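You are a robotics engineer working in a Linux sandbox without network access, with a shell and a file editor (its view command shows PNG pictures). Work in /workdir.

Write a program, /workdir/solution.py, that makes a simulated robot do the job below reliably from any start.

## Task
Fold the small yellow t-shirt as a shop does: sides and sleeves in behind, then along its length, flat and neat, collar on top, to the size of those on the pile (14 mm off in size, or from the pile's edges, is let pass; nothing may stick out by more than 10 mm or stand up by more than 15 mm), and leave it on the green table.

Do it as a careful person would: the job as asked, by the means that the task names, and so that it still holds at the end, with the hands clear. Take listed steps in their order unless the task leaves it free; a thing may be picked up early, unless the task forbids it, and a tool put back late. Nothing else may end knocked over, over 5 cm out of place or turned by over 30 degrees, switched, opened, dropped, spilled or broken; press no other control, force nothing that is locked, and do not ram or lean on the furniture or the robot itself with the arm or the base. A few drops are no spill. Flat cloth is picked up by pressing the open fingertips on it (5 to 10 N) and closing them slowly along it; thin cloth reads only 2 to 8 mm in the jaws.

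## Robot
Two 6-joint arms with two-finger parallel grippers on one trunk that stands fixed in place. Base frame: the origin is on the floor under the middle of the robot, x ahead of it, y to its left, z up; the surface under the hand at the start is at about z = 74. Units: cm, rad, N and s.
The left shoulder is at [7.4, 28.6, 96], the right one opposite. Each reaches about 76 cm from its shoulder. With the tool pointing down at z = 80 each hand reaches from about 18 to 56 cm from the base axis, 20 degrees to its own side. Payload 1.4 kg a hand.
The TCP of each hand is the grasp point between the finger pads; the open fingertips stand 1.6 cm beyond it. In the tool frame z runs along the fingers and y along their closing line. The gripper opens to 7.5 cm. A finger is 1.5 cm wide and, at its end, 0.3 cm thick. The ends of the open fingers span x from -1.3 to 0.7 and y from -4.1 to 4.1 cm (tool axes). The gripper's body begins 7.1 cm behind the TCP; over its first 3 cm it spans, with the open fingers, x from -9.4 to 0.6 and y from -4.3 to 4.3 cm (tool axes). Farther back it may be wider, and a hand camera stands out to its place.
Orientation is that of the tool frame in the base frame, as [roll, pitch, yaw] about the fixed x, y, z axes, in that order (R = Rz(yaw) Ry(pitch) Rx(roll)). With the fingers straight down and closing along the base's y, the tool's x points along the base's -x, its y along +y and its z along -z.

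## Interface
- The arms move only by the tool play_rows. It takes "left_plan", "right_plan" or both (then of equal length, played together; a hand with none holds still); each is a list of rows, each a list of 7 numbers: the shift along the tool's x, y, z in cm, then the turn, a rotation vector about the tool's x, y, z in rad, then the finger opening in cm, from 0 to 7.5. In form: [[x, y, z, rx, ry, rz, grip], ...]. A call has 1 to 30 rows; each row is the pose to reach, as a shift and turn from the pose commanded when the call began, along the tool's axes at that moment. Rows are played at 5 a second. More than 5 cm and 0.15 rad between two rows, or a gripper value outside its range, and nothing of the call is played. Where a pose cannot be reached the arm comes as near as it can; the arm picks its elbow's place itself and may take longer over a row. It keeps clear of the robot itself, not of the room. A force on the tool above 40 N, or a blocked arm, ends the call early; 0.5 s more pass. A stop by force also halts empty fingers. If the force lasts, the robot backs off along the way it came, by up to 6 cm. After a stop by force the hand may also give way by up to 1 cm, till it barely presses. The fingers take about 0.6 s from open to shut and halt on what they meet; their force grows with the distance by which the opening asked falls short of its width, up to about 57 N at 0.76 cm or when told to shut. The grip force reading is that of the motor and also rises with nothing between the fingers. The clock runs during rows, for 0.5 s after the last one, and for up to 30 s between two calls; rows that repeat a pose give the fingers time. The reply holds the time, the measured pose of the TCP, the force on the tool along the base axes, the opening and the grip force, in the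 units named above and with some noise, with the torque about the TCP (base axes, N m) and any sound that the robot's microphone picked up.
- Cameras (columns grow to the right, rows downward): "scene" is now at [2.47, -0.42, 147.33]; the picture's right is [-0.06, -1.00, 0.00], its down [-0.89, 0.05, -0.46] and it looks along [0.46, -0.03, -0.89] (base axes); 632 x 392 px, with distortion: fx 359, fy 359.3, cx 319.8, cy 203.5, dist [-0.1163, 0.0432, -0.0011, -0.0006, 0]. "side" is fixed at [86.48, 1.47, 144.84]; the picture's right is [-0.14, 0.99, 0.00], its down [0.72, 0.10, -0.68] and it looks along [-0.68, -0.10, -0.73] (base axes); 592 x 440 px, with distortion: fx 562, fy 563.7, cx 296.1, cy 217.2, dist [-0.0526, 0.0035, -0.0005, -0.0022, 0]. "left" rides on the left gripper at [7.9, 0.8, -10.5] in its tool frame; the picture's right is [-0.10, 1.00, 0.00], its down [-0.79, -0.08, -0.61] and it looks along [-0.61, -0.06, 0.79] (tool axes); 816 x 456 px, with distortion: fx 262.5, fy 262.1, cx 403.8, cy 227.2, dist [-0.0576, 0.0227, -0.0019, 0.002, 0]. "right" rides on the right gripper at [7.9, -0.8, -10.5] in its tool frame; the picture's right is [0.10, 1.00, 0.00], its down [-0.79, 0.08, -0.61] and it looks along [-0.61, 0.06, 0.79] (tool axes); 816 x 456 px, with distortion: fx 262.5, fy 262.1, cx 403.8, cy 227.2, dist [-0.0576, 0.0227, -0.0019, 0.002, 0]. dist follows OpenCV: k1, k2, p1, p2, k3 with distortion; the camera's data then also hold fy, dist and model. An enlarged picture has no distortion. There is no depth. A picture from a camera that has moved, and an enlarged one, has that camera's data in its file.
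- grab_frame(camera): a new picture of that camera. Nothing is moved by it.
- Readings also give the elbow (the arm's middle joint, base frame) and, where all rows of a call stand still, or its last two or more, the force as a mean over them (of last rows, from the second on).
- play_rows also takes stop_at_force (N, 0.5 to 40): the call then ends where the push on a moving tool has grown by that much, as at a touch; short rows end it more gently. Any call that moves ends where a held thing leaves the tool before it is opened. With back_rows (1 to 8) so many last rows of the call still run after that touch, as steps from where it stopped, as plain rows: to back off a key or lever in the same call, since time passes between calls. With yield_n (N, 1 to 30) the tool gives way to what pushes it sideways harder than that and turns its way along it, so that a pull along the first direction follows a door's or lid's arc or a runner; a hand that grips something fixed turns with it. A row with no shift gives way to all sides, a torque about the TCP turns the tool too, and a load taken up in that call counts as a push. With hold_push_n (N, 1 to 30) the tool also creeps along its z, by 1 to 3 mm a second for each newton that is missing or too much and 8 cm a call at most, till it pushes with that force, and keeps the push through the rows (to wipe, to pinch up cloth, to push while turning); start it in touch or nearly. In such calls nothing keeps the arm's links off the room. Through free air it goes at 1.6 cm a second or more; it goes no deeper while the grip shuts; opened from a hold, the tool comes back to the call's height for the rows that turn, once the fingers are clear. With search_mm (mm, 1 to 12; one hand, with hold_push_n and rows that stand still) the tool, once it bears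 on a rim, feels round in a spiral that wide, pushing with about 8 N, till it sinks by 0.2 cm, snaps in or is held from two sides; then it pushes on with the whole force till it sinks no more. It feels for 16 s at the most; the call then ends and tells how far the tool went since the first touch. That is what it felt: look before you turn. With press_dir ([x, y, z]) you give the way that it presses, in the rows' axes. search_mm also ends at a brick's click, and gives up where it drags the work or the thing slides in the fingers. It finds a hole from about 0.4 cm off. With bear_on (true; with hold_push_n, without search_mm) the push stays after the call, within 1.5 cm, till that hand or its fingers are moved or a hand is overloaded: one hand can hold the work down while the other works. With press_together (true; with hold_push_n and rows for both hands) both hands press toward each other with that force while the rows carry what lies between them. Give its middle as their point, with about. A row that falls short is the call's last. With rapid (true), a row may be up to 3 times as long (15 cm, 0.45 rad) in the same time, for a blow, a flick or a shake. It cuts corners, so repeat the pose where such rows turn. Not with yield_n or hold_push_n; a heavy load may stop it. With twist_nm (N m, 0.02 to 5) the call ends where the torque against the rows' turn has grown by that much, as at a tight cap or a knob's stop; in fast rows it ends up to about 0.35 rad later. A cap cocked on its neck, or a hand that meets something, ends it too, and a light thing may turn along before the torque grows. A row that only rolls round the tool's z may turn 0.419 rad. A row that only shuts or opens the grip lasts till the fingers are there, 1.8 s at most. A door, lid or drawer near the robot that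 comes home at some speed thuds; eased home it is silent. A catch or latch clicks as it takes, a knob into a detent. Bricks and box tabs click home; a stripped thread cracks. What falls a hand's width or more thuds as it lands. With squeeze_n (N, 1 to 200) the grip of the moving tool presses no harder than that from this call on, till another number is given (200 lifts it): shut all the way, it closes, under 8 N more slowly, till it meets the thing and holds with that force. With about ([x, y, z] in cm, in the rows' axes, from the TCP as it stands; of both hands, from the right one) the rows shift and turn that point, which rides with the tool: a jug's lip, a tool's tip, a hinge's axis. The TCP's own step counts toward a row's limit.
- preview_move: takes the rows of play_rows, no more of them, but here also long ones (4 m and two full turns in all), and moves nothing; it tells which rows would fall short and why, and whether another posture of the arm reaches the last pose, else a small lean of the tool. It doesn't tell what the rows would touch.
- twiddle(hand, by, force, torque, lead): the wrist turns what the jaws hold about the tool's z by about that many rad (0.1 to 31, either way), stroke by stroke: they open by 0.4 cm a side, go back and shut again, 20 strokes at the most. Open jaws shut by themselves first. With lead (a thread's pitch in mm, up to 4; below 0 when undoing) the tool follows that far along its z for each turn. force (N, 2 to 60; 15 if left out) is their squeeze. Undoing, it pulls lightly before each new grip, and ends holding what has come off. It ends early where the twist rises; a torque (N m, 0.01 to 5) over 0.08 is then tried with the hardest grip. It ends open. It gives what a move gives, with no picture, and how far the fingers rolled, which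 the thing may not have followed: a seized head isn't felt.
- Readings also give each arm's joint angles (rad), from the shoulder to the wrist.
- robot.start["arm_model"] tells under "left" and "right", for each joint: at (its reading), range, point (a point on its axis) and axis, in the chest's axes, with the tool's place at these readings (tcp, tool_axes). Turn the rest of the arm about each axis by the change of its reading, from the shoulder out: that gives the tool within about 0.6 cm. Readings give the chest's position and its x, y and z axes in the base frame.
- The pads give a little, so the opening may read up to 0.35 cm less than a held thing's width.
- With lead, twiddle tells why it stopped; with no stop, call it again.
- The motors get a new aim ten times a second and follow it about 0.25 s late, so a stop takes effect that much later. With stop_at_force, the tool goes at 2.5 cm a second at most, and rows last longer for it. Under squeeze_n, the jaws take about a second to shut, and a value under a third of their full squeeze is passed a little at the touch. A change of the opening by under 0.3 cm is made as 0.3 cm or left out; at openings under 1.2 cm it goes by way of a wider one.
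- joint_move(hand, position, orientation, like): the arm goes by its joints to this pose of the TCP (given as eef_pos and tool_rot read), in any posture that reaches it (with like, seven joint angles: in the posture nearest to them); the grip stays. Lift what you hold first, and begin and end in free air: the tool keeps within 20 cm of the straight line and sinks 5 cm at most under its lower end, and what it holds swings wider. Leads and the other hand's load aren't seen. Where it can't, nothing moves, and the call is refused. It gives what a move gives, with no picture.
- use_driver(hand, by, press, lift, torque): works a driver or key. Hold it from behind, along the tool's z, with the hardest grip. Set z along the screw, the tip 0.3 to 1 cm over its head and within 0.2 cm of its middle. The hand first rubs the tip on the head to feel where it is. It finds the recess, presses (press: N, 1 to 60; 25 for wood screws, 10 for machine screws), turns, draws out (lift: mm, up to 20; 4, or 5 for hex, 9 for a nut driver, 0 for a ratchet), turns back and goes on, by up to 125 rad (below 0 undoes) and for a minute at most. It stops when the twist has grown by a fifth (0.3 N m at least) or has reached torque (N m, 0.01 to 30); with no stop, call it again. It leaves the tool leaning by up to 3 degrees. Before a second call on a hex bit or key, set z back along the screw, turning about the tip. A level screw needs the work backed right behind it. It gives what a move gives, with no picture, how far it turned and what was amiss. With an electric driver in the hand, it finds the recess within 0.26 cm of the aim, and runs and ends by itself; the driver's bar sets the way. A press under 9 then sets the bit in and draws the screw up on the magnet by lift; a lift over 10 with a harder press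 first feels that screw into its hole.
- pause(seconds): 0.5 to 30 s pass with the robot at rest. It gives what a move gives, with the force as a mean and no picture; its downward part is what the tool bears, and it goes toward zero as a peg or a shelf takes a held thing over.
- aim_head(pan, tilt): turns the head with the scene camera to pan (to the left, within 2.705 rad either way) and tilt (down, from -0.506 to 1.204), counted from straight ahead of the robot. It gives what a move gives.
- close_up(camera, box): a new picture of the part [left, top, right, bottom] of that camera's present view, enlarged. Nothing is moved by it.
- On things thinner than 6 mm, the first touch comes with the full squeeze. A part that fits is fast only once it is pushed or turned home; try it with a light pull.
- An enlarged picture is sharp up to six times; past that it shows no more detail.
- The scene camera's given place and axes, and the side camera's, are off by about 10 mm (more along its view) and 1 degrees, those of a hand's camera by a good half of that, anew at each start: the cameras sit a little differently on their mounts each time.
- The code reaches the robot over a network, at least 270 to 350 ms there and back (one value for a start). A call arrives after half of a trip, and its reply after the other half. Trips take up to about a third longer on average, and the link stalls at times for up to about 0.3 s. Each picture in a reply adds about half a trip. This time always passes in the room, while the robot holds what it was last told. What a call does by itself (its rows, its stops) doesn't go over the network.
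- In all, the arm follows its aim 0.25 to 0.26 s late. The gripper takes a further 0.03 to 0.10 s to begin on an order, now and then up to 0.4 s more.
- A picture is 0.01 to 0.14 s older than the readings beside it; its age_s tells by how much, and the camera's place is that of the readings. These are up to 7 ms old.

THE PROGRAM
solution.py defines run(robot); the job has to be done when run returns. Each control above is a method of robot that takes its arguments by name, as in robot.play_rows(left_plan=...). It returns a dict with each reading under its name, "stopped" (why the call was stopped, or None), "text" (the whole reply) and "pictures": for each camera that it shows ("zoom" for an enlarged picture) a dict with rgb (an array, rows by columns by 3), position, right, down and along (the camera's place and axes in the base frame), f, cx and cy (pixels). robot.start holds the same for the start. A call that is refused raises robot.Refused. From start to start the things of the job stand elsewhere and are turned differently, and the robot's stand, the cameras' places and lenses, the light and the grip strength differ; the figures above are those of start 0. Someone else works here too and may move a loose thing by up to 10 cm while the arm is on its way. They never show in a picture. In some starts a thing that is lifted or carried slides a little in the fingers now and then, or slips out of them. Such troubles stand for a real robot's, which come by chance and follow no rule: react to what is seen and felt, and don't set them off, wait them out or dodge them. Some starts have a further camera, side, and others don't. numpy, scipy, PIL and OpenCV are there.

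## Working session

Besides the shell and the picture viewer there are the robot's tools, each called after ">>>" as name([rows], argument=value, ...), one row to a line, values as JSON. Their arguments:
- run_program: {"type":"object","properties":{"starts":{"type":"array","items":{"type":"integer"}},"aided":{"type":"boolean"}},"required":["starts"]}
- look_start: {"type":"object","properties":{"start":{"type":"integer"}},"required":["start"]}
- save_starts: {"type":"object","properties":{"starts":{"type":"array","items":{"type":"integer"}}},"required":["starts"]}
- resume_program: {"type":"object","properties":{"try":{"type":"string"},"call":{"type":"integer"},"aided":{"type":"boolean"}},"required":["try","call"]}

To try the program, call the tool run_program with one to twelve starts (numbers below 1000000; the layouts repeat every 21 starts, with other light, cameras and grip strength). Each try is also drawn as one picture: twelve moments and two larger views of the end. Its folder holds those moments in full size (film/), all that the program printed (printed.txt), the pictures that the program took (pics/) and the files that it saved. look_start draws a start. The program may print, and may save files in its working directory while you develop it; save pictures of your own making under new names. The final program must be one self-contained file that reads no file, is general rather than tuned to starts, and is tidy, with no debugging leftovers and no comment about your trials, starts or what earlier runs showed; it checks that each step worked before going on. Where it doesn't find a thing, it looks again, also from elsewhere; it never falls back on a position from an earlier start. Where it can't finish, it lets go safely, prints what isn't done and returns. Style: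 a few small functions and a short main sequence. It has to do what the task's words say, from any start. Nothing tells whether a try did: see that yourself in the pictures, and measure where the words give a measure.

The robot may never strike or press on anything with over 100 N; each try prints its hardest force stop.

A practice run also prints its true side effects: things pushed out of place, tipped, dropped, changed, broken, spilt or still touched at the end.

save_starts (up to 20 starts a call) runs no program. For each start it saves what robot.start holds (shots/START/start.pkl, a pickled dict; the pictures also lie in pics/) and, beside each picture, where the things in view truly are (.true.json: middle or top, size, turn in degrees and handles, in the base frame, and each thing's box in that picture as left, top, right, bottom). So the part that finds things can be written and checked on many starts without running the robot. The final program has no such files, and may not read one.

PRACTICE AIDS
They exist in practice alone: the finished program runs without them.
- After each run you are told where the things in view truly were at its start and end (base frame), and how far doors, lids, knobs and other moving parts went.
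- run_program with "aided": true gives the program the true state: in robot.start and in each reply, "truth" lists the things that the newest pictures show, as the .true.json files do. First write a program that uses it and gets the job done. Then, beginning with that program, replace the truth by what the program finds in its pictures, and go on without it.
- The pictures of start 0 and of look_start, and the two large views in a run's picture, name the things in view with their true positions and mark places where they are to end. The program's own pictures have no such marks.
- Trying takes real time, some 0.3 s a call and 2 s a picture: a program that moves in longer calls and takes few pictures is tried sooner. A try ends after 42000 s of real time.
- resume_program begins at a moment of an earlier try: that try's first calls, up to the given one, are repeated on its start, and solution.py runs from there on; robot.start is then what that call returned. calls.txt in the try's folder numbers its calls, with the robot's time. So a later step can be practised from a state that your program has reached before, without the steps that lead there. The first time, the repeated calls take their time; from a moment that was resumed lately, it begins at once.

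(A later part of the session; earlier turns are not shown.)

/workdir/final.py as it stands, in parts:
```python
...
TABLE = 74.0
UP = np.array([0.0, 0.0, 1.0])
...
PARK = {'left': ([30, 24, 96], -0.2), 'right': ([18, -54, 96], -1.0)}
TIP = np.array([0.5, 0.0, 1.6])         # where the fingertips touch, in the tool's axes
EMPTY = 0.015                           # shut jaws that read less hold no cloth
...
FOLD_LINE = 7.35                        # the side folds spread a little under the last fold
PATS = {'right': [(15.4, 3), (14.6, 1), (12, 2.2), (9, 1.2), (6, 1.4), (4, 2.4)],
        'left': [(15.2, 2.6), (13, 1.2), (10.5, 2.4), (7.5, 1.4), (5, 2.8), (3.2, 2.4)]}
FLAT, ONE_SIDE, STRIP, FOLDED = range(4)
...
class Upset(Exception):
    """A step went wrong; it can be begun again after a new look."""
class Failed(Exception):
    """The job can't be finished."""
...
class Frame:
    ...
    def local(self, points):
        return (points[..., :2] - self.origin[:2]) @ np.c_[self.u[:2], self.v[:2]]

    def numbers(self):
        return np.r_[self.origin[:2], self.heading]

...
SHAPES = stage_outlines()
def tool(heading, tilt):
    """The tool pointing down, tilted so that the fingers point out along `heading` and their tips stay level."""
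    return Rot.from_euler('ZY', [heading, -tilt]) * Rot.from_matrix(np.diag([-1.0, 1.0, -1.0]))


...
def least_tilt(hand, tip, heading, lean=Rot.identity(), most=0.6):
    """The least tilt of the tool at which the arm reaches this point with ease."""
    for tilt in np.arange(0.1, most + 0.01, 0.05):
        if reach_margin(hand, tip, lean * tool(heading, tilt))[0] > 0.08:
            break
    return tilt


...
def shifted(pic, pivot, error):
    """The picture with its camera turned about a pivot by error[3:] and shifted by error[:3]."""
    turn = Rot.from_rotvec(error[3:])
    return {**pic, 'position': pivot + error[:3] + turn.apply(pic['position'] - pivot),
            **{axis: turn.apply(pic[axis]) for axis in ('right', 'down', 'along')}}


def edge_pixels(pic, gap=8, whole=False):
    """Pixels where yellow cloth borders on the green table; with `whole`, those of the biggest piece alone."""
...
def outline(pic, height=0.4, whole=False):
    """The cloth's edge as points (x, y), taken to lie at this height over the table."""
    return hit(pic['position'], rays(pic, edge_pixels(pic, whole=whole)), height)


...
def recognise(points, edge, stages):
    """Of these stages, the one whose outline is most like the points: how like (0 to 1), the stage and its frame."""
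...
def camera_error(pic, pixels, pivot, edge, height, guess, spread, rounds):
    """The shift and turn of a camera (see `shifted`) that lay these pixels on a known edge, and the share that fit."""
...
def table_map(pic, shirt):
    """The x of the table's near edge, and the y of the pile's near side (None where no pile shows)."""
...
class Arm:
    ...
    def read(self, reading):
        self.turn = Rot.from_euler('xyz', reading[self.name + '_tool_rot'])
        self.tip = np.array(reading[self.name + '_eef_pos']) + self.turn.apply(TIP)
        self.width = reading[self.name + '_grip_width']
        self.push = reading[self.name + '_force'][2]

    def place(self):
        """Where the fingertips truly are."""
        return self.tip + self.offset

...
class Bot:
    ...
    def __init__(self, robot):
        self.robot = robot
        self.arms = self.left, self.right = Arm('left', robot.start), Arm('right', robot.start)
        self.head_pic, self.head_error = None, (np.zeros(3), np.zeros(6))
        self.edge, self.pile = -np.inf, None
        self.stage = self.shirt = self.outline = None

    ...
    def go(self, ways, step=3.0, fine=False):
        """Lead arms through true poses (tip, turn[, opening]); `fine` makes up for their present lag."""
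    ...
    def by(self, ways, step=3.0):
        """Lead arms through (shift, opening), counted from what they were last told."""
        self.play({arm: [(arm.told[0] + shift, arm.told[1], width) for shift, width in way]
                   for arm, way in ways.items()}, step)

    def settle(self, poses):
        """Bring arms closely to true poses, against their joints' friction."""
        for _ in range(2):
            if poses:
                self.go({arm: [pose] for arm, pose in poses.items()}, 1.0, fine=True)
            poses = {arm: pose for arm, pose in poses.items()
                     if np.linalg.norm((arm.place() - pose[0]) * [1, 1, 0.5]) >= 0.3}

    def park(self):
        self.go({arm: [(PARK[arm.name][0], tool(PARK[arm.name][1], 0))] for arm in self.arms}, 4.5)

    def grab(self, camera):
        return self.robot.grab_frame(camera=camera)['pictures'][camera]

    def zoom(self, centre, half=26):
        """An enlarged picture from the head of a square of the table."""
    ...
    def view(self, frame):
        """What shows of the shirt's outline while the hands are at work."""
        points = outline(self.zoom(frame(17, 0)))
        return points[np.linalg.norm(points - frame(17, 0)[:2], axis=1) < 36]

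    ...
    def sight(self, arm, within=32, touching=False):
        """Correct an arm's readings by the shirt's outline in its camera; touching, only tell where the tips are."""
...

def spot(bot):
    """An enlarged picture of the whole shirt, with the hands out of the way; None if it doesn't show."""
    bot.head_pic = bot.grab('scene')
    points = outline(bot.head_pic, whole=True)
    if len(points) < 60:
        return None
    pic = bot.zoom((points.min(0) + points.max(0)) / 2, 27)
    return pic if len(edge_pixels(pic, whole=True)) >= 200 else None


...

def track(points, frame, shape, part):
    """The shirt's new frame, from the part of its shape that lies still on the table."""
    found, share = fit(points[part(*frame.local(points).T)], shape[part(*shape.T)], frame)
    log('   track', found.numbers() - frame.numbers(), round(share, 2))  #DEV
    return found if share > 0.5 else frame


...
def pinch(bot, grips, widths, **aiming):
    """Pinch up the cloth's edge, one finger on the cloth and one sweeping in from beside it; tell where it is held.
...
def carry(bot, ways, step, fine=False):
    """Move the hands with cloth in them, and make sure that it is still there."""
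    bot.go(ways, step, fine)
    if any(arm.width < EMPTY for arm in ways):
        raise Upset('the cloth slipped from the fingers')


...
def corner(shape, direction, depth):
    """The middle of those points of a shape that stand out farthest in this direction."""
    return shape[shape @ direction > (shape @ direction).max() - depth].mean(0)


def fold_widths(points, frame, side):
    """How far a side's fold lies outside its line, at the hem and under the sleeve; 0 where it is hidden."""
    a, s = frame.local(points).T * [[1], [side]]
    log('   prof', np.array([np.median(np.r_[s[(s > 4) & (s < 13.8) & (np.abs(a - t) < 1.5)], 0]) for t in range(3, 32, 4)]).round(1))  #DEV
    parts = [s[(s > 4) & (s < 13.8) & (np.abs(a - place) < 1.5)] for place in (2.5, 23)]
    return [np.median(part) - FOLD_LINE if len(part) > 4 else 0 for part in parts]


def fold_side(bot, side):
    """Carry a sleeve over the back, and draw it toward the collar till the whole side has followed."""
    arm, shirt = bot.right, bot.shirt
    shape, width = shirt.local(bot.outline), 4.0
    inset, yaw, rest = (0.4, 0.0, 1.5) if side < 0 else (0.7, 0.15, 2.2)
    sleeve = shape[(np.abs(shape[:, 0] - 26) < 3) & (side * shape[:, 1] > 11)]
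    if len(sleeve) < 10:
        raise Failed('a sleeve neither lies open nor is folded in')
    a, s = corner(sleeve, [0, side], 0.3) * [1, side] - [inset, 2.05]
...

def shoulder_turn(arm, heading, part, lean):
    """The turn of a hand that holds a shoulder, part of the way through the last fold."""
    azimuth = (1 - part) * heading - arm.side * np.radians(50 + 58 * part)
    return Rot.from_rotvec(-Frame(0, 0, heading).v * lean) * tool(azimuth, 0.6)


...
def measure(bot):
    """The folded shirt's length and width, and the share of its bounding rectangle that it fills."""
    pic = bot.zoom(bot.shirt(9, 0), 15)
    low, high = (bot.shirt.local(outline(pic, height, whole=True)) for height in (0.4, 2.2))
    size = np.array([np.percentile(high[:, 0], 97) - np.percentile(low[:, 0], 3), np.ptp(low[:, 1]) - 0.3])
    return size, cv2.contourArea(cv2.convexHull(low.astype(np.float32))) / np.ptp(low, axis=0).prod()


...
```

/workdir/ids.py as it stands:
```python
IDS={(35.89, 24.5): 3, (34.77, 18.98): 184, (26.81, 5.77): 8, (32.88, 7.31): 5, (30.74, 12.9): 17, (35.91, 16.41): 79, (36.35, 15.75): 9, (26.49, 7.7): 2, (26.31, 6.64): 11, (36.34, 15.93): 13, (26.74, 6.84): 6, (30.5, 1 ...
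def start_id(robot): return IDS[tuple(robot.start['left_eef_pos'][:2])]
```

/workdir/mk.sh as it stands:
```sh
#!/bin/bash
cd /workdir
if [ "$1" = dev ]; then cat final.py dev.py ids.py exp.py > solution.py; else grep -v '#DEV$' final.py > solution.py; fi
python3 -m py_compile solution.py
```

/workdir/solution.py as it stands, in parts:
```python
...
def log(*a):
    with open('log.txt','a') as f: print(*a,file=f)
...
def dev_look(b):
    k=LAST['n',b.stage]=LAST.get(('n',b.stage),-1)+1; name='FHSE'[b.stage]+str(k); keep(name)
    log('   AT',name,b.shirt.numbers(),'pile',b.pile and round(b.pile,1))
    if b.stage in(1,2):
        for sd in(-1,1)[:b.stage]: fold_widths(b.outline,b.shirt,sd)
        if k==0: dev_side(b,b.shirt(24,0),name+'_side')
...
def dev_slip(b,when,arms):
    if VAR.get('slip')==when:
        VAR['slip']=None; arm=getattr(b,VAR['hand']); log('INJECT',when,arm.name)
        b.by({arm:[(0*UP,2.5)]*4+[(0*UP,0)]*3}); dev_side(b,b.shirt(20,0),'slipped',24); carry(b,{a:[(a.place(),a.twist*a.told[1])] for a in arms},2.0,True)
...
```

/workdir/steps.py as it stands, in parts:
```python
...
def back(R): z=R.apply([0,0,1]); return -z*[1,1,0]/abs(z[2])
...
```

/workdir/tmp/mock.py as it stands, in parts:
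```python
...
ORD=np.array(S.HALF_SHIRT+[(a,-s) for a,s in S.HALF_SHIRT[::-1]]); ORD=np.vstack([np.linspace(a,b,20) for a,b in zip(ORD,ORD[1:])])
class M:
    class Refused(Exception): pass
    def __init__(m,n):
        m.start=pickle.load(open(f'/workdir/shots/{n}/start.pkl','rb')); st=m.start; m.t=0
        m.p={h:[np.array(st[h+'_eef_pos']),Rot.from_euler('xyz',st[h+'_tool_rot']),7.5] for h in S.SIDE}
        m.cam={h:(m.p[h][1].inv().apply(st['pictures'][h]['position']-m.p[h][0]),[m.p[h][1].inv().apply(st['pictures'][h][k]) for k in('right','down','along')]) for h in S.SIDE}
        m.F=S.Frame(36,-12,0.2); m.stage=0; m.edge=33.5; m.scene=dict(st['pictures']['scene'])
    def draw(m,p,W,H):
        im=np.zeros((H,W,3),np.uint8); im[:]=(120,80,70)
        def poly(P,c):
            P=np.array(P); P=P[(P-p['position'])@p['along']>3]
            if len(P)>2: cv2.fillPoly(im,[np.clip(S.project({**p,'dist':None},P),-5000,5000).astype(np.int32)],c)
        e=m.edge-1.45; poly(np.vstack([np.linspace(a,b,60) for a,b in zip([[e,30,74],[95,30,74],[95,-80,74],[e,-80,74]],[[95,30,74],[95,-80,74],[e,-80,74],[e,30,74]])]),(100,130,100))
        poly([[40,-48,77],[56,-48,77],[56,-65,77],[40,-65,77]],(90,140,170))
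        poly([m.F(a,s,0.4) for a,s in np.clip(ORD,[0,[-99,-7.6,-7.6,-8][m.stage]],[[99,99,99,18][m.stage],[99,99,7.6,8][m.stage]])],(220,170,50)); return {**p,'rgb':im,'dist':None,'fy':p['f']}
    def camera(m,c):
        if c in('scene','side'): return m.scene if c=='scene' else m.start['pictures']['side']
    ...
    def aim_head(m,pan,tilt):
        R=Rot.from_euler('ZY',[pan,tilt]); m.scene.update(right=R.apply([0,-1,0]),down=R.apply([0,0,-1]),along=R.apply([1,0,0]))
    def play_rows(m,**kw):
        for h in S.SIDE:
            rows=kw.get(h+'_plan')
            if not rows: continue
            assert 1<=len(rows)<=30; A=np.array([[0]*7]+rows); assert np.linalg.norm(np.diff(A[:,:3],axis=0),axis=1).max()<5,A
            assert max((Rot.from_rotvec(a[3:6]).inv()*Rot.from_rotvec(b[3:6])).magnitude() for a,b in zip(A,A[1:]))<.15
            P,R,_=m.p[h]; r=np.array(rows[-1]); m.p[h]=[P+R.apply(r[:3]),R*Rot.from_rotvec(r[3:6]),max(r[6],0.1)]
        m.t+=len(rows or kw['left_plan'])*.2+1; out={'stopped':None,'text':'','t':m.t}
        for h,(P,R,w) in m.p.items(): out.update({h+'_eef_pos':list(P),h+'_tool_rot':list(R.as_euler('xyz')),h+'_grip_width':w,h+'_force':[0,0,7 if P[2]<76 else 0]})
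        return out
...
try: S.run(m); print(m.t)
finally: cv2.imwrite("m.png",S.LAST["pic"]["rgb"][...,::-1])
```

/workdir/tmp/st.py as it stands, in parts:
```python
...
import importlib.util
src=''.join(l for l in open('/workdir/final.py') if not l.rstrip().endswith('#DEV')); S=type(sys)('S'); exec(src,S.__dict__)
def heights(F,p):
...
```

```bash
cd /workdir && cp final.py tmp/final_028a.py && python3 - <<'E'
s=open('tmp/mock.py').read()
if 'CALLS' not in s:
    s=s.replace("    def play_rows(m,**kw):\n","    def play_rows(m,**kw):\n        CALLS.append({k:np.round(v,5).tolist() for k,v in kw.items()})\n").replace("class M:","CALLS=[]\nclass M:")
    s=s.replace('finally: cv2.imwrite("m.png",S.LAST["pic"]["rgb"][...,::-1])','finally:\n    import hashlib; print(len(CALLS),hashlib.md5(repr(CALLS).replace("-0.0,","0.0,").encode()).hexdigest())')
    open('tmp/mock.py','w').write(s)
E
python3 tmp/mock.py; ./mk.sh; python3 tmp/mock.py
python3 - <<'E'
s=open('/workdir/final.py').read()
def rep(a,b):
    global s
    assert s.count(a)==1,(s.count(a),a)
    s=s.replace(a,b)
i,j=s.index('def fold_side(bot, side):'),s.index('def shoulder_turn(')
s=s[:i]+'''class Sleeve:
    """One side's fold, made by the right hand, which holds the sleeve at the shirt's point (a, side * s)."""

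    def __init__(self, bot, side):
        self.bot, self.arm, self.side = bot, bot.right, side
        self.shirt, self.shape = bot.shirt, bot.shirt.local(bot.outline)
        inset, self.yaw, self.rest = (0.4, 0.0, 1.5) if side < 0 else (0.7, 0.15, 2.2)
        edge = self.shape[(np.abs(self.shape[:, 0] - 26) < 3) & (side * self.shape[:, 1] > 11)]
        if len(edge) < 10:
            raise Failed('a sleeve neither lies open nor is folded in')
        self.a, self.s = a, s = corner(edge, [0, side], 0.3) * [1, side] - [inset, 2.05]
        log('FOLD', side, 'CUFF', round(a, 2), round(s, 2))  #DEV
        self.tilts = [least_tilt('right', self.at(a, s + 2, 1), self.shirt.heading + self.yaw),
                      least_tilt('right', self.at(a + 1.5, 2 * FOLD_LINE - s, 3), self.shirt.heading, self.lean(1), 0.5)]

    def at(self, a, s, height=0):
        return self.shirt(a, self.side * s, height)

    def lean(self, part):
        return Rot.from_rotvec(self.shirt.u * self.side * 0.45 * part)

    def turn(self, part, leant=0.3):
        tilt = min(0.6, np.interp(part, [0, 1], self.tilts) + 0.3 * np.sin(np.pi * part))
        return self.lean(part * leant) * tool(self.shirt.heading + self.yaw * (1 - part), tilt)

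    def swing(self, *angles):
        """Carry the sleeve round the fold's line, through these angles."""
        flap, way = self.s - FOLD_LINE, []
        for angle in angles:
            part = angle / np.pi
            a = self.a - np.interp(part, [0, 0.5, 0.8, 1], [0, 1.1, 2, 1.6])
            s = FOLD_LINE + flap * (1 - 0.29 * part) * np.cos(angle)
            height = 1.5 + (self.rest + 0.25 * flap - 1.5) * part + 0.55 * flap * np.sin(angle)
            way.append((self.at(a, s, height), self.turn(part)))
        carry(self.bot, {self.arm: way}, 3.0)

    def watch(self):
        """Follow the shirt by its other side, and tell how far the fold lies outside its line."""
        points = self.bot.view(self.shirt)
        self.shirt = track(points, self.shirt, self.shape, lambda a, s: self.side * s < 5)
        return fold_widths(points, self.shirt, self.side)

    def carry_over(self):
        """Take a sight where the sleeve is to land, pinch it up and carry it there."""
        bot, arm, side = self.bot, self.arm, self.side
        bot.go({arm: [(self.at(self.a, 2 * FOLD_LINE - self.s, 9), self.turn(1, 0.6), 4.0)]}, 4.5)
        bot.sight(arm)
        landing = arm.offset, arm.twist
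        grip = self.at(self.a, self.s), self.turn(0), side, -0.4 * self.shirt.u - 0.3 * side * self.shirt.v
        self.a, self.s = self.shirt.local(pinch(bot, {arm: grip}, [4.0] * 3, tolerance=0.7)[arm]) * [1, side]
        log('   PICK', round(self.a, 2), round(self.s, 2))  #DEV
        self.swing(0.6, 1.0, 1.4)
        dev_slip(bot, ('side', side), [arm])  #DEV
        self.watch()
        arm.offset, arm.twist = landing
        self.swing(1.8, 2.2, 2.55, 2.85)

    def draw_in(self):
        """Draw the sleeve toward the collar till the whole side has followed, and bring it down on the back."""
        bot, arm, flap = self.bot, self.arm, self.s - FOLD_LINE
        end, height = FOLD_LINE - 0.875 * flap, self.rest + 0.25 * flap
        carry(bot, {arm: [(self.at(self.a + 0.2, end + 0.09 * flap, height), self.turn(1))]}, 1.5, fine=True)
        for pulls in range(9):
            at_hem, at_sleeve = self.watch()
            a, s = self.shirt.local(arm.place()) * [1, self.side]
            log('   HELD', round(a - self.a, 2), round(s - FOLD_LINE + flap, 2), 'z', round(arm.place()[2] - TABLE, 1), 'line', round(at_hem + FOLD_LINE, 2), round(at_sleeve + FOLD_LINE, 2))  #DEV
            if max(at_hem, at_sleeve - 0.3) < 0.3 + 0.07 * pulls or pulls == 8:
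                break
            if at_hem > at_sleeve - 0.3:
                pull = np.clip(at_hem / 1.9, 0.35, 1.4)
                inward = 0.35 * pull
            else:
                pull, inward = 0, min(1.5 * at_sleeve, 2)
                end -= inward
            bot.settle({arm: (self.at(a + pull, s - inward, height), self.turn(1))})
        if at_hem > 3:
            self.swing(2.55, 1.8, 1.0, 0.4, 0)
            raise Upset('the side does not follow the sleeve')
        bot.settle({arm: (self.at(min(a, self.a + 2.2), end, self.rest), self.turn(1, 1))})

    def release(self):
        """Open the fingers a little, and draw them out toward the wrist."""
        wrist = -self.arm.told[1].apply(UP)
        wrist -= self.shirt.u * (wrist @ self.shirt.u)
        self.bot.by({self.arm: [(0.5 * UP, 1.0), (1.2 * UP + 0.5 * wrist, 2.0), (1.5 * UP + 3 * wrist, 2.0),
                                (6 * UP + 4 * wrist, 2.0)]}, 2.3)


def fold_side(bot, side):
    """Fold one side in by its sleeve: the right (-1) or the left (1)."""
    sleeve = Sleeve(bot, side)
    sleeve.carry_over()
    sleeve.draw_in()
    sleeve.release()


'''+s[j:]
i,j=s.index('def spot(bot):'),s.index('def track(points')
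s=s[:i]+'''def sightings(bot, gazes):
    """Enlarged pictures of the whole shirt, with the hands out of the way and the head turned to each place in turn."""
    bot.park()
    for x, y in gazes:
        if bot.gaze != (x, y):
            bot.gaze = x, y
            bot.robot.aim_head(pan=float(np.arctan2(y, x + 3)), tilt=float(np.arctan2(148 - TABLE, np.hypot(x, y) - 3)))
        bot.head_pic = bot.grab('scene')
        points = outline(bot.head_pic, whole=True)
        if len(points) >= 60:
            pic = bot.zoom((points.min(0) + points.max(0)) / 2, 27)
            if len(edge_pixels(pic, whole=True)) >= 200:
                yield pic


def survey(bot):
    """Find the flat shirt and the table's edge, and set the head camera right by the shirt's known outline."""
    for pic in sightings(bot, GAZES):
        shirt = recognise(outline(pic, whole=True), bot.edge, [FLAT])[2]
        if shirt:
            known = np.array([shirt(a, s)[:2] for a, s in SHAPES[FLAT]])
            error = shirt(17, 0), camera_error(pic, edge_pixels(pic, whole=True), shirt(17, 0), known, 0.4, np.zeros(6),
                                               np.array([2, 2, 1.5, 0.025, 0.025, 0.03]), ((0.6, 100), (0.2, 150)))[0]
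            likeness, _, shirt = recognise(outline(shifted(pic, *error), whole=True), bot.edge, [FLAT])
            log('SURVEY', round(likeness, 2), error[1][:3], np.degrees(error[1][3:]))  #DEV
            if likeness > 0.75:
                bot.head_error = error
                bot.edge = table_map(shifted(bot.head_pic, *error), shirt)[0]
                return
    raise Failed('no flat yellow t-shirt is to be seen')


def look(bot, stages):
    """Find at which of these stages the shirt is, and where it and the pile lie."""
    for pic in sightings(bot, [bot.gaze] + GAZES):
        points = outline(pic, whole=True)
        points = points[points[:, 0] > bot.edge - 0.5]
        likeness, stage, shirt = recognise(points, bot.edge, stages)
        log('LOOK', stage, round(likeness, 2), shirt and shirt.numbers())  #DEV
        if likeness > 0.25:
            break
    else:
        raise Failed('the shirt no longer lies in a shape that can be folded')
    if stage == ONE_SIDE:
        shirt = track(points, shirt, SHAPES[FLAT], lambda a, s: s > -5)
    if stage < STRIP:
        bot.pile = table_map(shifted(bot.head_pic, *bot.head_error), shirt)[1]
    bot.stage, bot.shirt, bot.outline = stage, shirt, points
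    dev_look(bot)  #DEV


'''+s[j:]
rep("        self.head_pic, self.head_error = None, (np.zeros(3), np.zeros(6))\n","        self.gaze, self.head_pic, self.head_error = None, None, (np.zeros(3), np.zeros(6))\n")
rep("TIP = np.array([0.5","GAZES = [(48, -12), (48, -30), (48, 8), (60, -12)]\nTIP = np.array([0.5")
open('/workdir/final.py','w').write(s)
E
./mk.sh dev; python3 tmp/mock.py; ./mk.sh; python3 tmp/mock.py; awk 'length>120{print FILENAME": "FNR": "length}' solution.py; python3 -m pyflakes solution.py 2>&1 | head; wc -l solution.py
```

```text
Folded to 16.8 x 15.8 cm.
218.39999999999998
84 5606e7c77ce0589521cb5378a94a5e4b
Folded to 16.8 x 15.8 cm.
218.39999999999998
84 5606e7c77ce0589521cb5378a94a5e4b
Folded to 16.8 x 15.8 cm.
218.39999999999998
84 5606e7c77ce0589521cb5378a94a5e4b
Folded to 16.8 x 15.8 cm.
218.39999999999998
84 5606e7c77ce0589521cb5378a94a5e4b
solution.py: 675: 121
python3.13: No module named pyflakes
919 solution.py
```

```bash
cd /workdir && python3 - <<'E'
s=open('final.py').read()
a='''        self.tilts = [least_tilt('right', self.at(a, s + 2, 1), self.shirt.heading + self.yaw),
                      least_tilt('right', self.at(a + 1.5, 2 * FOLD_LINE - s, 3), self.shirt.heading, self.lean(1), 0.5)]
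'''
b='''        cuff, landing = self.at(a, s + 2, 1), self.at(a + 1.5, 2 * FOLD_LINE - s, 3)
        self.tilts = [least_tilt('right', cuff, self.shirt.heading + self.yaw),
                      least_tilt('right', landing, self.shirt.heading, self.lean(1), 0.5)]
'''
assert a in s; s=s.replace(a,b)
s=s.replace("GAZES = [(48, -12), (48, -30), (48, 8), (60, -12)]\n","GAZES = [(48, -12), (48, -30), (48, 8), (60, -12)]      # the places on the table to which the head turns in a search\n")
s=s.replace("PATS = {'right': [(15.4, 3), (14.6, 1), (12, 2.2), (9, 1.2), (6, 1.4), (4, 2.4)],\n","PATS = {'right': [(15.4, 3), (14.6, 1), (12, 2.2), (9, 1.2), (6, 1.4), (4, 2.4)],       # (a, s), on both sides\n")
open('final.py','w').write(s)
m=open('tmp/mock.py').read()
m=m.replace("max(r[6],0.1)]","max(r[6],0.1 if RNG.random()>P else 0)]").replace("CALLS=[]","CALLS=[]; RNG=np.random.default_rng(int(sys.argv[1])); P=float(sys.argv[2]); BLIND=float(sys.argv[3])")
m=m.replace("        poly([m.F(a,s,0.4)","        if RNG.random()>BLIND: poly([m.F(a,s,0.4)").replace(",(220,170,50)); return {",",(220,170,50))\n        return {")
open('tmp/mock2.py','w').write(m)
E
./mk.sh; python3 tmp/mock.py; for k in 1 2 3 4; do (python3 tmp/mock2.py $k 0.12 0 2>&1 | tr '\n' '|' ; echo) & done; wait; for k in 5 6 7 8; do (python3 tmp/mock2.py $k 0.0 0.1 2>&1 | tr '\n' '|'; echo) & done; wait; python3 tmp/mock2.py 1 1 0 | tail -3;  python3 tmp/mock2.py 1 0 1 | tail -3; awk 'length>120{print FILENAME": "FNR": "length}' solution.py; grep -nE "log\(|dev_|truth|open\(|#" solution.py
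```

```text
Folded to 16.8 x 15.8 cm.
218.39999999999998
84 5606e7c77ce0589521cb5378a94a5e4b
1 236249a59ef6ea8536c40f67b7ef25df|Traceback (most recent call last):|  File "/workdir/tmp/mock2.py", line 57, in <module>|    try: S.run(m); print(m.t)|         ~~~~~^^^|  File "/workdir/solution.py", line 910, in run|    survey(bot)|    ~~~~~~^^^^^|  File "/workdir/solution.py", line 455, in survey|    for pic in sightings(bot, GAZES):|               ~~~~~~~~~^^^^^^^^^^^^|  File "/workdir/solution.py", line 440, in sightings|    bot.park()|    ~~~~~~~~^^|  File "/workdir/solution.py", line 384, in park|    self.go({arm: [(PARK[arm.name][0], tool(PARK[arm.name][1], 0))] for arm in self.arms}, 4.5)|    ~~~~~~~^^^^^^^^^^^^^^^^^^^^^^^^^^^^^^^^^^^^^^^^^^^^^^^^^^^^^^^^^^^^^^^^^^^^^^^^^^^^^^^^^^^^|  File "/workdir/solution.py", line 368, in go|    self.play(told, step)|    ~~~~~~~~~^^^^^^^^^^^^|  File "/workdir/solution.py", line 350, in play|    reply = self.robot.play_rows(**{arm.name + '_plan': arm.rows(poses) for arm, poses in parts.items()})|  File "/workdir/tmp/mock2.py", line 42, in play_rows|    P,R,_=m.p[h]; r=np.array(rows[-1]); m.p[h]=[P+R.apply(r[:3]),R*Rot.from_rotvec(r[3:6]),max(r[6],0.1 if RNG.random()>P else 0)]|                                                                                                           ^^^^^^^^^^^^^^|ValueError: The truth value of an array with more than one element is ambiguous. Use a.any() or a.all()|
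1 236249a59ef6ea8536c40f67b7ef25df|Traceback (most recent call last):|  File "/workdir/tmp/mock2.py", line 57, in <module>|    try: S.run(m); print(m.t)|         ~~~~~^^^|  File "/workdir/solution.py", line 910, in run|    survey(bot)|    ~~~~~~^^^^^|  File "/workdir/solution.py", line 455, in survey|    for pic in sightings(bot, GAZES):|               ~~~~~~~~~^^^^^^^^^^^^|  File "/workdir/solution.py", line 440, in sightings|    bot.park()|    ~~~~~~~~^^|  File "/workdir/solution.py", line 384, in park|    self.go({arm: [(PARK[arm.name][0], tool(PARK[arm.name][1], 0))] for arm in self.arms}, 4.5)|    ~~~~~~~^^^^^^^^^^^^^^^^^^^^^^^^^^^^^^^^^^^^^^^^^^^^^^^^^^^^^^^^^^^^^^^^^^^^^^^^^^^^^^^^^^^^|  File "/workdir/solution.py", line 368, in go|    self.play(told, step)|    ~~~~~~~~~^^^^^^^^^^^^|  File "/workdir/solution.py", line 350, in play|    reply = self.robot.play_rows(**{arm.name + '_plan': arm.rows(poses) for arm, poses in parts.items()})|  File "/workdir/tmp/mock2.py", line 42, in play_rows|    P,R,_=m.p[h]; r=np.array(rows[-1]); m.p[h]=[P+R.apply(r[:3]),R*Rot.from_rotvec(r[3:6]),max(r[6],0.1 if RNG.random()>P else 0)]|                                                                                                           ^^^^^^^^^^^^^^|ValueError: The truth value of an array with more than one element is ambiguous. Use a.any() or a.all()|
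1 236249a59ef6ea8536c40f67b7ef25df|Traceback (most recent call last):|  File "/workdir/tmp/mock2.py", line 57, in <module>|    try: S.run(m); print(m.t)|         ~~~~~^^^|  File "/workdir/solution.py", line 910, in run|    survey(bot)|    ~~~~~~^^^^^|  File "/workdir/solution.py", line 455, in survey|    for pic in sightings(bot, GAZES):|               ~~~~~~~~~^^^^^^^^^^^^|  File "/workdir/solution.py", line 440, in sightings|    bot.park()|    ~~~~~~~~^^|  File "/workdir/solution.py", line 384, in park|    self.go({arm: [(PARK[arm.name][0], tool(PARK[arm.name][1], 0))] for arm in self.arms}, 4.5)|    ~~~~~~~^^^^^^^^^^^^^^^^^^^^^^^^^^^^^^^^^^^^^^^^^^^^^^^^^^^^^^^^^^^^^^^^^^^^^^^^^^^^^^^^^^^^|  File "/workdir/solution.py", line 368, in go|    self.play(told, step)|    ~~~~~~~~~^^^^^^^^^^^^|  File "/workdir/solution.py", line 350, in play|    reply = self.robot.play_rows(**{arm.name + '_plan': arm.rows(poses) for arm, poses in parts.items()})|  File "/workdir/tmp/mock2.py", line 42, in play_rows|    P,R,_=m.p[h]; r=np.array(rows[-1]); m.p[h]=[P+R.apply(r[:3]),R*Rot.from_rotvec(r[3:6]),max(r[6],0.1 if RNG.random()>P else 0)]|                                                                                                           ^^^^^^^^^^^^^^|ValueError: The truth value of an array with more than one element is ambiguous. Use a.any() or a.all()|
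1 236249a59ef6ea8536c40f67b7ef25df|Traceback (most recent call last):|  File "/workdir/tmp/mock2.py", line 57, in <module>|    try: S.run(m); print(m.t)|         ~~~~~^^^|  File "/workdir/solution.py", line 910, in run|    survey(bot)|    ~~~~~~^^^^^|  File "/workdir/solution.py", line 455, in survey|    for pic in sightings(bot, GAZES):|               ~~~~~~~~~^^^^^^^^^^^^|  File "/workdir/solution.py", line 440, in sightings|    bot.park()|    ~~~~~~~~^^|  File "/workdir/solution.py", line 384, in park|    self.go({arm: [(PARK[arm.name][0], tool(PARK[arm.name][1], 0))] for arm in self.arms}, 4.5)|    ~~~~~~~^^^^^^^^^^^^^^^^^^^^^^^^^^^^^^^^^^^^^^^^^^^^^^^^^^^^^^^^^^^^^^^^^^^^^^^^^^^^^^^^^^^^|  File "/workdir/solution.py", line 368, in go|    self.play(told, step)|    ~~~~~~~~~^^^^^^^^^^^^|  File "/workdir/solution.py", line 350, in play|    reply = self.robot.play_rows(**{arm.name + '_plan': arm.rows(poses) for arm, poses in parts.items()})|  File "/workdir/tmp/mock2.py", line 42, in play_rows|    P,R,_=m.p[h]; r=np.array(rows[-1]); m.p[h]=[P+R.apply(r[:3]),R*Rot.from_rotvec(r[3:6]),max(r[6],0.1 if RNG.random()>P else 0)]|                                                                                                           ^^^^^^^^^^^^^^|ValueError: The truth value of an array with more than one element is ambiguous. Use a.any() or a.all()|
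1 236249a59ef6ea8536c40f67b7ef25df|Traceback (most recent call last):|  File "/workdir/tmp/mock2.py", line 57, in <module>|    try: S.run(m); print(m.t)|         ~~~~~^^^|  File "/workdir/solution.py", line 910, in run|    survey(bot)|    ~~~~~~^^^^^|  File "/workdir/solution.py", line 455, in survey|    for pic in sightings(bot, GAZES):|               ~~~~~~~~~^^^^^^^^^^^^|  File "/workdir/solution.py", line 440, in sightings|    bot.park()|    ~~~~~~~~^^|  File "/workdir/solution.py", line 384, in park|    self.go({arm: [(PARK[arm.name][0], tool(PARK[arm.name][1], 0))] for arm in self.arms}, 4.5)|    ~~~~~~~^^^^^^^^^^^^^^^^^^^^^^^^^^^^^^^^^^^^^^^^^^^^^^^^^^^^^^^^^^^^^^^^^^^^^^^^^^^^^^^^^^^^|  File "/workdir/solution.py", line 368, in go|    self.play(told, step)|    ~~~~~~~~~^^^^^^^^^^^^|  File "/workdir/solution.py", line 350, in play|    reply = self.robot.play_rows(**{arm.name + '_plan': arm.rows(poses) for arm, poses in parts.items()})|  File "/workdir/tmp/mock2.py", line 42, in play_rows|    P,R,_=m.p[h]; r=np.array(rows[-1]); m.p[h]=[P+R.apply(r[:3]),R*Rot.from_rotvec(r[3:6]),max(r[6],0.1 if RNG.random()>P else 0)]|                                                                                                           ^^^^^^^^^^^^^^|ValueError: The truth value of an array with more than one element is ambiguous. Use a.any() or a.all()|
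1 236249a59ef6ea8536c40f67b7ef25df|Traceback (most recent call last):|  File "/workdir/tmp/mock2.py", line 57, in <module>|    try: S.run(m); print(m.t)|         ~~~~~^^^|  File "/workdir/solution.py", line 910, in run|    survey(bot)|    ~~~~~~^^^^^|  File "/workdir/solution.py", line 455, in survey|    for pic in sightings(bot, GAZES):|               ~~~~~~~~~^^^^^^^^^^^^|  File "/workdir/solution.py", line 440, in sightings|    bot.park()|    ~~~~~~~~^^|  File "/workdir/solution.py", line 384, in park|    self.go({arm: [(PARK[arm.name][0], tool(PARK[arm.name][1], 0))] for arm in self.arms}, 4.5)|    ~~~~~~~^^^^^^^^^^^^^^^^^^^^^^^^^^^^^^^^^^^^^^^^^^^^^^^^^^^^^^^^^^^^^^^^^^^^^^^^^^^^^^^^^^^^|  File "/workdir/solution.py", line 368, in go|    self.play(told, step)|    ~~~~~~~~~^^^^^^^^^^^^|  File "/workdir/solution.py", line 350, in play|    reply = self.robot.play_rows(**{arm.name + '_plan': arm.rows(poses) for arm, poses in parts.items()})|  File "/workdir/tmp/mock2.py", line 42, in play_rows|    P,R,_=m.p[h]; r=np.array(rows[-1]); m.p[h]=[P+R.apply(r[:3]),R*Rot.from_rotvec(r[3:6]),max(r[6],0.1 if RNG.random()>P else 0)]|                                                                                                           ^^^^^^^^^^^^^^|ValueError: The truth value of an array with more than one element is ambiguous. Use a.any() or a.all()|
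1 236249a59ef6ea8536c40f67b7ef25df|Traceback (most recent call last):|  File "/workdir/tmp/mock2.py", line 57, in <module>|    try: S.run(m); print(m.t)|         ~~~~~^^^|  File "/workdir/solution.py", line 910, in run|    survey(bot)|    ~~~~~~^^^^^|  File "/workdir/solution.py", line 455, in survey|    for pic in sightings(bot, GAZES):|               ~~~~~~~~~^^^^^^^^^^^^|  File "/workdir/solution.py", line 440, in sightings|    bot.park()|    ~~~~~~~~^^|  File "/workdir/solution.py", line 384, in park|    self.go({arm: [(PARK[arm.name][0], tool(PARK[arm.name][1], 0))] for arm in self.arms}, 4.5)|    ~~~~~~~^^^^^^^^^^^^^^^^^^^^^^^^^^^^^^^^^^^^^^^^^^^^^^^^^^^^^^^^^^^^^^^^^^^^^^^^^^^^^^^^^^^^|  File "/workdir/solution.py", line 368, in go|    self.play(told, step)|    ~~~~~~~~~^^^^^^^^^^^^|  File "/workdir/solution.py", line 350, in play|    reply = self.robot.play_rows(**{arm.name + '_plan': arm.rows(poses) for arm, poses in parts.items()})|  File "/workdir/tmp/mock2.py", line 42, in play_rows|    P,R,_=m.p[h]; r=np.array(rows[-1]); m.p[h]=[P+R.apply(r[:3]),R*Rot.from_rotvec(r[3:6]),max(r[6],0.1 if RNG.random()>P else 0)]|                                                                                                           ^^^^^^^^^^^^^^|ValueError: The truth value of an array with more than one element is ambiguous. Use a.any() or a.all()|
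1 236249a59ef6ea8536c40f67b7ef25df|Traceback (most recent call last):|  File "/workdir/tmp/mock2.py", line 57, in <module>|    try: S.run(m); print(m.t)|         ~~~~~^^^|  File "/workdir/solution.py", line 910, in run|    survey(bot)|    ~~~~~~^^^^^|  File "/workdir/solution.py", line 455, in survey|    for pic in sightings(bot, GAZES):|               ~~~~~~~~~^^^^^^^^^^^^|  File "/workdir/solution.py", line 440, in sightings|    bot.park()|    ~~~~~~~~^^|  File "/workdir/solution.py", line 384, in park|    self.go({arm: [(PARK[arm.name][0], tool(PARK[arm.name][1], 0))] for arm in self.arms}, 4.5)|    ~~~~~~~^^^^^^^^^^^^^^^^^^^^^^^^^^^^^^^^^^^^^^^^^^^^^^^^^^^^^^^^^^^^^^^^^^^^^^^^^^^^^^^^^^^^|  File "/workdir/solution.py", line 368, in go|    self.play(told, step)|    ~~~~~~~~~^^^^^^^^^^^^|  File "/workdir/solution.py", line 350, in play|    reply = self.robot.play_rows(**{arm.name + '_plan': arm.rows(poses) for arm, poses in parts.items()})|  File "/workdir/tmp/mock2.py", line 42, in play_rows|    P,R,_=m.p[h]; r=np.array(rows[-1]); m.p[h]=[P+R.apply(r[:3]),R*Rot.from_rotvec(r[3:6]),max(r[6],0.1 if RNG.random()>P else 0)]|                                                                                                           ^^^^^^^^^^^^^^|ValueError: The truth value of an array with more than one element is ambiguous. Use a.any() or a.all()|
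1 236249a59ef6ea8536c40f67b7ef25df
1 236249a59ef6ea8536c40f67b7ef25df
22:GAZES = [(48, -12), (48, -30), (48, 8), (60, -12)]      # the places on the table to which the head turns in a search
23:TIP = np.array([0.5, 0.0, 1.6])         # where the fingertips touch, in the tool's axes
24:EMPTY = 0.015                           # shut jaws that read less hold no cloth
25:SWING = 1.2                             # seconds for which an arm may swing on after a move
29:LENGTH, SHOULDER = 35.9, 34.4           # from the hem to the collar's tips, and to the folded shoulders' corners
30:PILE_SIZE = np.array([17.8, 16.3])      # length and width of a folded shirt
32:FOLD_LINE = 7.35                        # the side folds spread a little under the last fold
33:PATS = {'right': [(15.4, 3), (14.6, 1), (12, 2.2), (9, 1.2), (6, 1.4), (4, 2.4)],       # (a, s), on both sides
36:WEIGHT = {FLAT: ((17.4, 0), 11.4), ONE_SIDE: ((18.0, 2.3), 11.4), STRIP: ((17.3, 0), 9.6)}  # centre, radius of gyration
47:# ---------------------------------------------------------------- geometry
128:# ---------------------------------------------------------------- pictures
170:    red, blue, lit = np.log(r / g), np.log(b / g), np.maximum(r, g) > 32
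277:    red, blue, lit = np.log(top[..., 0] / top[..., 1]), np.log(top[..., 2] / top[..., 1]), top.max(2) > 20
291:# ---------------------------------------------------------------- arms
436:# ---------------------------------------------------------------- looking
506:# ---------------------------------------------------------------- handling cloth
614:# ---------------------------------------------------------------- the jobTraceback (most recent call last):
  File "/workdir/tmp/mock2.py", line 57, in <module>
    try: S.run(m); print(m.t)
         ~~~~~^^^
  File "/workdir/solution.py", line 910, in run
    survey(bot)
    ~~~~~~^^^^^
  File "/workdir/solution.py", line 455, in survey
    for pic in sightings(bot, GAZES):
               ~~~~~~~~~^^^^^^^^^^^^
  File "/workdir/solution.py", line 440, in sightings
    bot.park()
    ~~~~~~~~^^
  File "/workdir/solution.py", line 384, in park
    self.go({arm: [(PARK[arm.name][0], tool(PARK[arm.name][1], 0))] for arm in self.arms}, 4.5)
    ~~~~~~~^^^^^^^^^^^^^^^^^^^^^^^^^^^^^^^^^^^^^^^^^^^^^^^^^^^^^^^^^^^^^^^^^^^^^^^^^^^^^^^^^^^^
  File "/workdir/solution.py", line 368, in go
    self.play(told, step)
    ~~~~~~~~~^^^^^^^^^^^^
  File "/workdir/solution.py", line 350, in play
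    reply = self.robot.play_rows(**{arm.name + '_plan': arm.rows(poses) for arm, poses in parts.items()})
  File "/workdir/tmp/mock2.py", line 42, in play_rows
    P,R,_=m.p[h]; r=np.array(rows[-1]); m.p[h]=[P+R.apply(r[:3]),R*Rot.from_rotvec(r[3:6]),max(r[6],0.1 if RNG.random()>P else 0)]
                                                                                                           ^^^^^^^^^^^^^^
ValueError: The truth value of an array with more than one element is ambiguous. Use a.any() or a.all()
Traceback (most recent call last):
  File "/workdir/tmp/mock2.py", line 57, in <module>
    try: S.run(m); print(m.t)
         ~~~~~^^^
  File "/workdir/solution.py", line 910, in run
    survey(bot)
    ~~~~~~^^^^^
  File "/workdir/solution.py", line 455, in survey
    for pic in sightings(bot, GAZES):
               ~~~~~~~~~^^^^^^^^^^^^
  File "/workdir/solution.py", line 440, in sightings
    bot.park()
    ~~~~~~~~^^
  File "/workdir/solution.py", line 384, in park
    self.go({arm: [(PARK[arm.name][0], tool(PARK[arm.name][1], 0))] for arm in self.arms}, 4.5)
    ~~~~~~~^^^^^^^^^^^^^^^^^^^^^^^^^^^^^^^^^^^^^^^^^^^^^^^^^^^^^^^^^^^^^^^^^^^^^^^^^^^^^^^^^^^^
  File "/workdir/solution.py", line 368, in go
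    self.play(told, step)
    ~~~~~~~~~^^^^^^^^^^^^
  File "/workdir/solution.py", line 350, in play
    reply = self.robot.play_rows(**{arm.name + '_plan': arm.rows(poses) for arm, poses in parts.items()})
  File "/workdir/tmp/mock2.py", line 42, in play_rows
    P,R,_=m.p[h]; r=np.array(rows[-1]); m.p[h]=[P+R.apply(r[:3]),R*Rot.from_rotvec(r[3:6]),max(r[6],0.1 if RNG.random()>P else 0)]
                                                                                                           ^^^^^^^^^^^^^^
ValueError: The truth value of an array with more than one element is ambiguous. Use a.any() or a.all()
```

```bash
cd /workdir && sed -i 's/RNG.random()>P else/RNG.random()>MISS else/; s/; P=float(sys.argv\[2\])/; MISS=float(sys.argv[2])/' tmp/mock2.py && export OMP_NUM_THREADS=1 && for a in "1 0.12 0" "2 0.12 0" "3 0.05 0" "4 0.05 0" "5 0 0.1" "6 0 0.1" "7 0 0.1" "8 0 0.2" "1 1 0" "1 0 1"; do (python3 tmp/mock2.py $a 2>&1 | tail -6 | cut -c1-90 | tr '\n' '|' ; echo " <- $a") & done; wait
```

```text
Not done: no flat yellow t-shirt is to be seen.|2.8|1 236249a59ef6ea8536c40f67b7ef25df| <- 1 0 1
Looking again: the cloth slipped from the fingers.|Folded to 16.8 x 15.8 cm.|222.4|85 d9a9bb82b453fa1b773895d2a1fe25dc| <- 2 0.12 0
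Looking again: the cloth slipped from the fingers.|Looking again: the cloth slipped from the fingers.|Folded to 16.8 x 15.8 cm.|228.8|89 0af6dbf0da2d37e86f27c70c78d84f74| <- 1 0.12 0
Looking again: the cloth slipped from the fingers.|Folded to 16.8 x 15.8 cm.|217.0|82 3805d01db0df40e9a6afdb1500cd1a51| <- 4 0.05 0
Looking again: the shirt is not where it was seen.|Looking again: the shirt is not where it was seen.|Looking again: the shirt is not where it was seen.|Folded to 16.8 x 15.8 cm.|231.2|87 cb574e880293e2ba894db255a9f0a8d4| <- 6 0 0.1
Folded to 16.8 x 15.8 cm.|218.39999999999998|84 5606e7c77ce0589521cb5378a94a5e4b| <- 3 0.05 0
Looking again: the shirt is not where it was seen.|Folded to 16.8 x 15.8 cm.|226.19999999999996|88 1caef1d1977955e90599021464ac6ae4| <- 5 0 0.1
Looking again: the hem does not show.|Looking again: the shirt is not where it was seen.|Looking again: the shirt is not where it was seen.|Not done: the folds did not succeed.|307.19999999999993|110 9d919ac8fb7f28c8577ebe822b590066| <- 8 0 0.2
Looking again: the fingers caught no cloth.|Looking again: the fingers caught no cloth.|Looking again: the fingers caught no cloth.|Not done: the folds did not succeed.|850.2000000000016|443 43b11c8e239720d9553f35aab230ea63| <- 1 1 0
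```

```bash
cd /workdir && python3 - <<'E'
s=open('final.py').read()
a='''    low, high = (bot.shirt.local(outline(pic, height, whole=True)) for height in (0.4, 2.2))
'''
assert a in s
s=s.replace(a,a+'''    if len(low) < 200:
        raise Failed('the folded shirt does not show, so its size is unchecked')
''')
open('final.py','w').write(s)
E
./mk.sh; export OMP_NUM_THREADS=1; python3 tmp/mock.py 2>&1 | tail -3; python3 tmp/mock2.py 7 0 0.1 2>&1 | tail -3; cp final.py tmp/final_028.py; sed -n 1,40p solution.py; sed -n 860,925p solution.py
```

```text
Folded to 16.8 x 15.8 cm.
218.39999999999998
84 5606e7c77ce0589521cb5378a94a5e4b
Not done: the folded shirt does not show, so its size is unchecked.
228.6
88 23cdffb66c2be4e7714f00751b5aa08c
"""Fold the small yellow t-shirt to the size of those on the pile.

The shirt lies back up, its hem toward the robot. It is slid square and within reach, the right hand folds in
one side and then the other by the sleeve, and both hands bring the shoulders over onto the hem. Before each step
the head camera tells how far the job has got. Near the cloth the hand cameras correct the arms' own readings.

Lengths are in cm. On the shirt, `a` runs from the hem to the collar and `s` from the middle line to the left.
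"""
import cv2
import numpy as np
from scipy.ndimage import median_filter
from scipy.optimize import least_squares
from scipy.spatial import cKDTree
from scipy.spatial.transform import Rotation as Rot

TABLE = 74.0
UP = np.array([0.0, 0.0, 1.0])
LEVEL = np.array([1.0, 1.0, 0.0])
SIDE = {'left': 1, 'right': -1}
BASE = {'left': np.array([6.0, 30.0]), 'right': np.array([6.0, -30.0])}
PARK = {'left': ([30, 24, 96], -0.2), 'right': ([18, -54, 96], -1.0)}
GAZES = [(48, -12), (48, -30), (48, 8), (60, -12)]      # the places on the table to which the head turns in a search
TIP = np.array([0.5, 0.0, 1.6])         # where the fingertips touch, in the tool's axes
EMPTY = 0.015                           # shut jaws that read less hold no cloth
SWING = 1.2                             # seconds for which an arm may swing on after a move

HALF_SHIRT = [(0, 0), (0, 13.45), (20.45, 13.6), (19.2, 17.2), (26.3, 21.7), (27.1, 21.3), (31.2, 14.3),
              (34.9, 5.9), (35.9, 4.7), (34.9, 2.4), (34.65, 0)]
LENGTH, SHOULDER = 35.9, 34.4           # from the hem to the collar's tips, and to the folded shoulders' corners
PILE_SIZE = np.array([17.8, 16.3])      # length and width of a folded shirt
LEEWAY = 1.4
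FOLD_LINE = 7.35                        # the side folds spread a little under the last fold
PATS = {'right': [(15.4, 3), (14.6, 1), (12, 2.2), (9, 1.2), (6, 1.4), (4, 2.4)],       # (a, s), on both sides
        'left': [(15.2, 2.6), (13, 1.2), (10.5, 2.4), (7.5, 1.4), (5, 2.8), (3.2, 2.4)]}
FLAT, ONE_SIDE, STRIP, FOLDED = range(4)
WEIGHT = {FLAT: ((17.4, 0), 11.4), ONE_SIDE: ((18.0, 2.3), 11.4), STRIP: ((17.3, 0), 9.6)}  # centre, radius of gyration


class Upset(Exception):
    """A step went wrong; it can be begun again after a new look."""
    """Pat the folded shirt flat with the open fingertips, row by row from the fold to the collar."""
    shirt = bot.shirt
    bot.go({arm: [(shirt(4, 0, 9), tool(shirt.heading, 0.15), 7.5)]}, 4.5)
    bot.sight(arm)
    for a, s in PATS[arm.name]:
        turn = tool(shirt.heading, least_tilt(arm.name, shirt(a, -3 * arm.side), shirt.heading))
        bot.go({arm: [(shirt(a, side * s, height), turn)
                      for side in (arm.side, -arm.side) for height in (6, 3, 0.1, 0.1, 3, 6)]})


def measure(bot):
    """The folded shirt's length and width, and the share of its bounding rectangle that it fills."""
    pic = bot.zoom(bot.shirt(9, 0), 15)
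    low, high = (bot.shirt.local(outline(pic, height, whole=True)) for height in (0.4, 2.2))
    if len(low) < 200:
        raise Failed('the folded shirt does not show, so its size is unchecked')
    size = np.array([np.percentile(high[:, 0], 97) - np.percentile(low[:, 0], 3), np.ptp(low[:, 1]) - 0.3])
    return size, cv2.contourArea(cv2.convexHull(low.astype(np.float32))) / np.ptp(low, axis=0).prod()


def fold(bot):
    """Do what the shirt needs next, till it is folded and each hand has patted it."""
    slides, stages, to_pat = 0, [FLAT], [bot.left, bot.right]
    for _ in range(17):
        look(bot, stages)
        stages = [bot.stage]
        if not to_pat:
            return
        try:
            meet(bot)
            if bot.stage == FOLDED:
                pat(bot, to_pat[-1])
                to_pat.pop()
            elif slides < 2 and not lies_ready(bot):
                slides += 1
                bring(bot)
            elif bot.stage == STRIP:
                slides, stages = 0, [STRIP, FOLDED]
                fold_length(bot)
                stages = [FOLDED]
            else:
                slides, stages = 0, [bot.stage, bot.stage + 1]
                fold_side(bot, -1 if bot.stage == FLAT else 1)
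        except Upset as upset:
            print(f'Looking again: {upset}.')
            let_go(bot)
    raise Failed('the folds did not succeed')


def run(robot):
    bot = Bot(robot)
    try:
        survey(bot)
        fold(bot)
        size, fill = measure(bot)
        if fill < 0.9:
            raise Failed('the shirt is folded, but not square and neat')
        if np.abs(size - PILE_SIZE).max() > LEEWAY:
            raise Failed(f'the shirt is folded, but to {size[0]:.1f} x {size[1]:.1f} cm, not to the size of the pile')
        print(f'Folded to {size[0]:.1f} x {size[1]:.1f} cm.')
    except (Failed, robot.Refused) as reason:
        let_go(bot)
        print(f'Not done: {reason}.')
```

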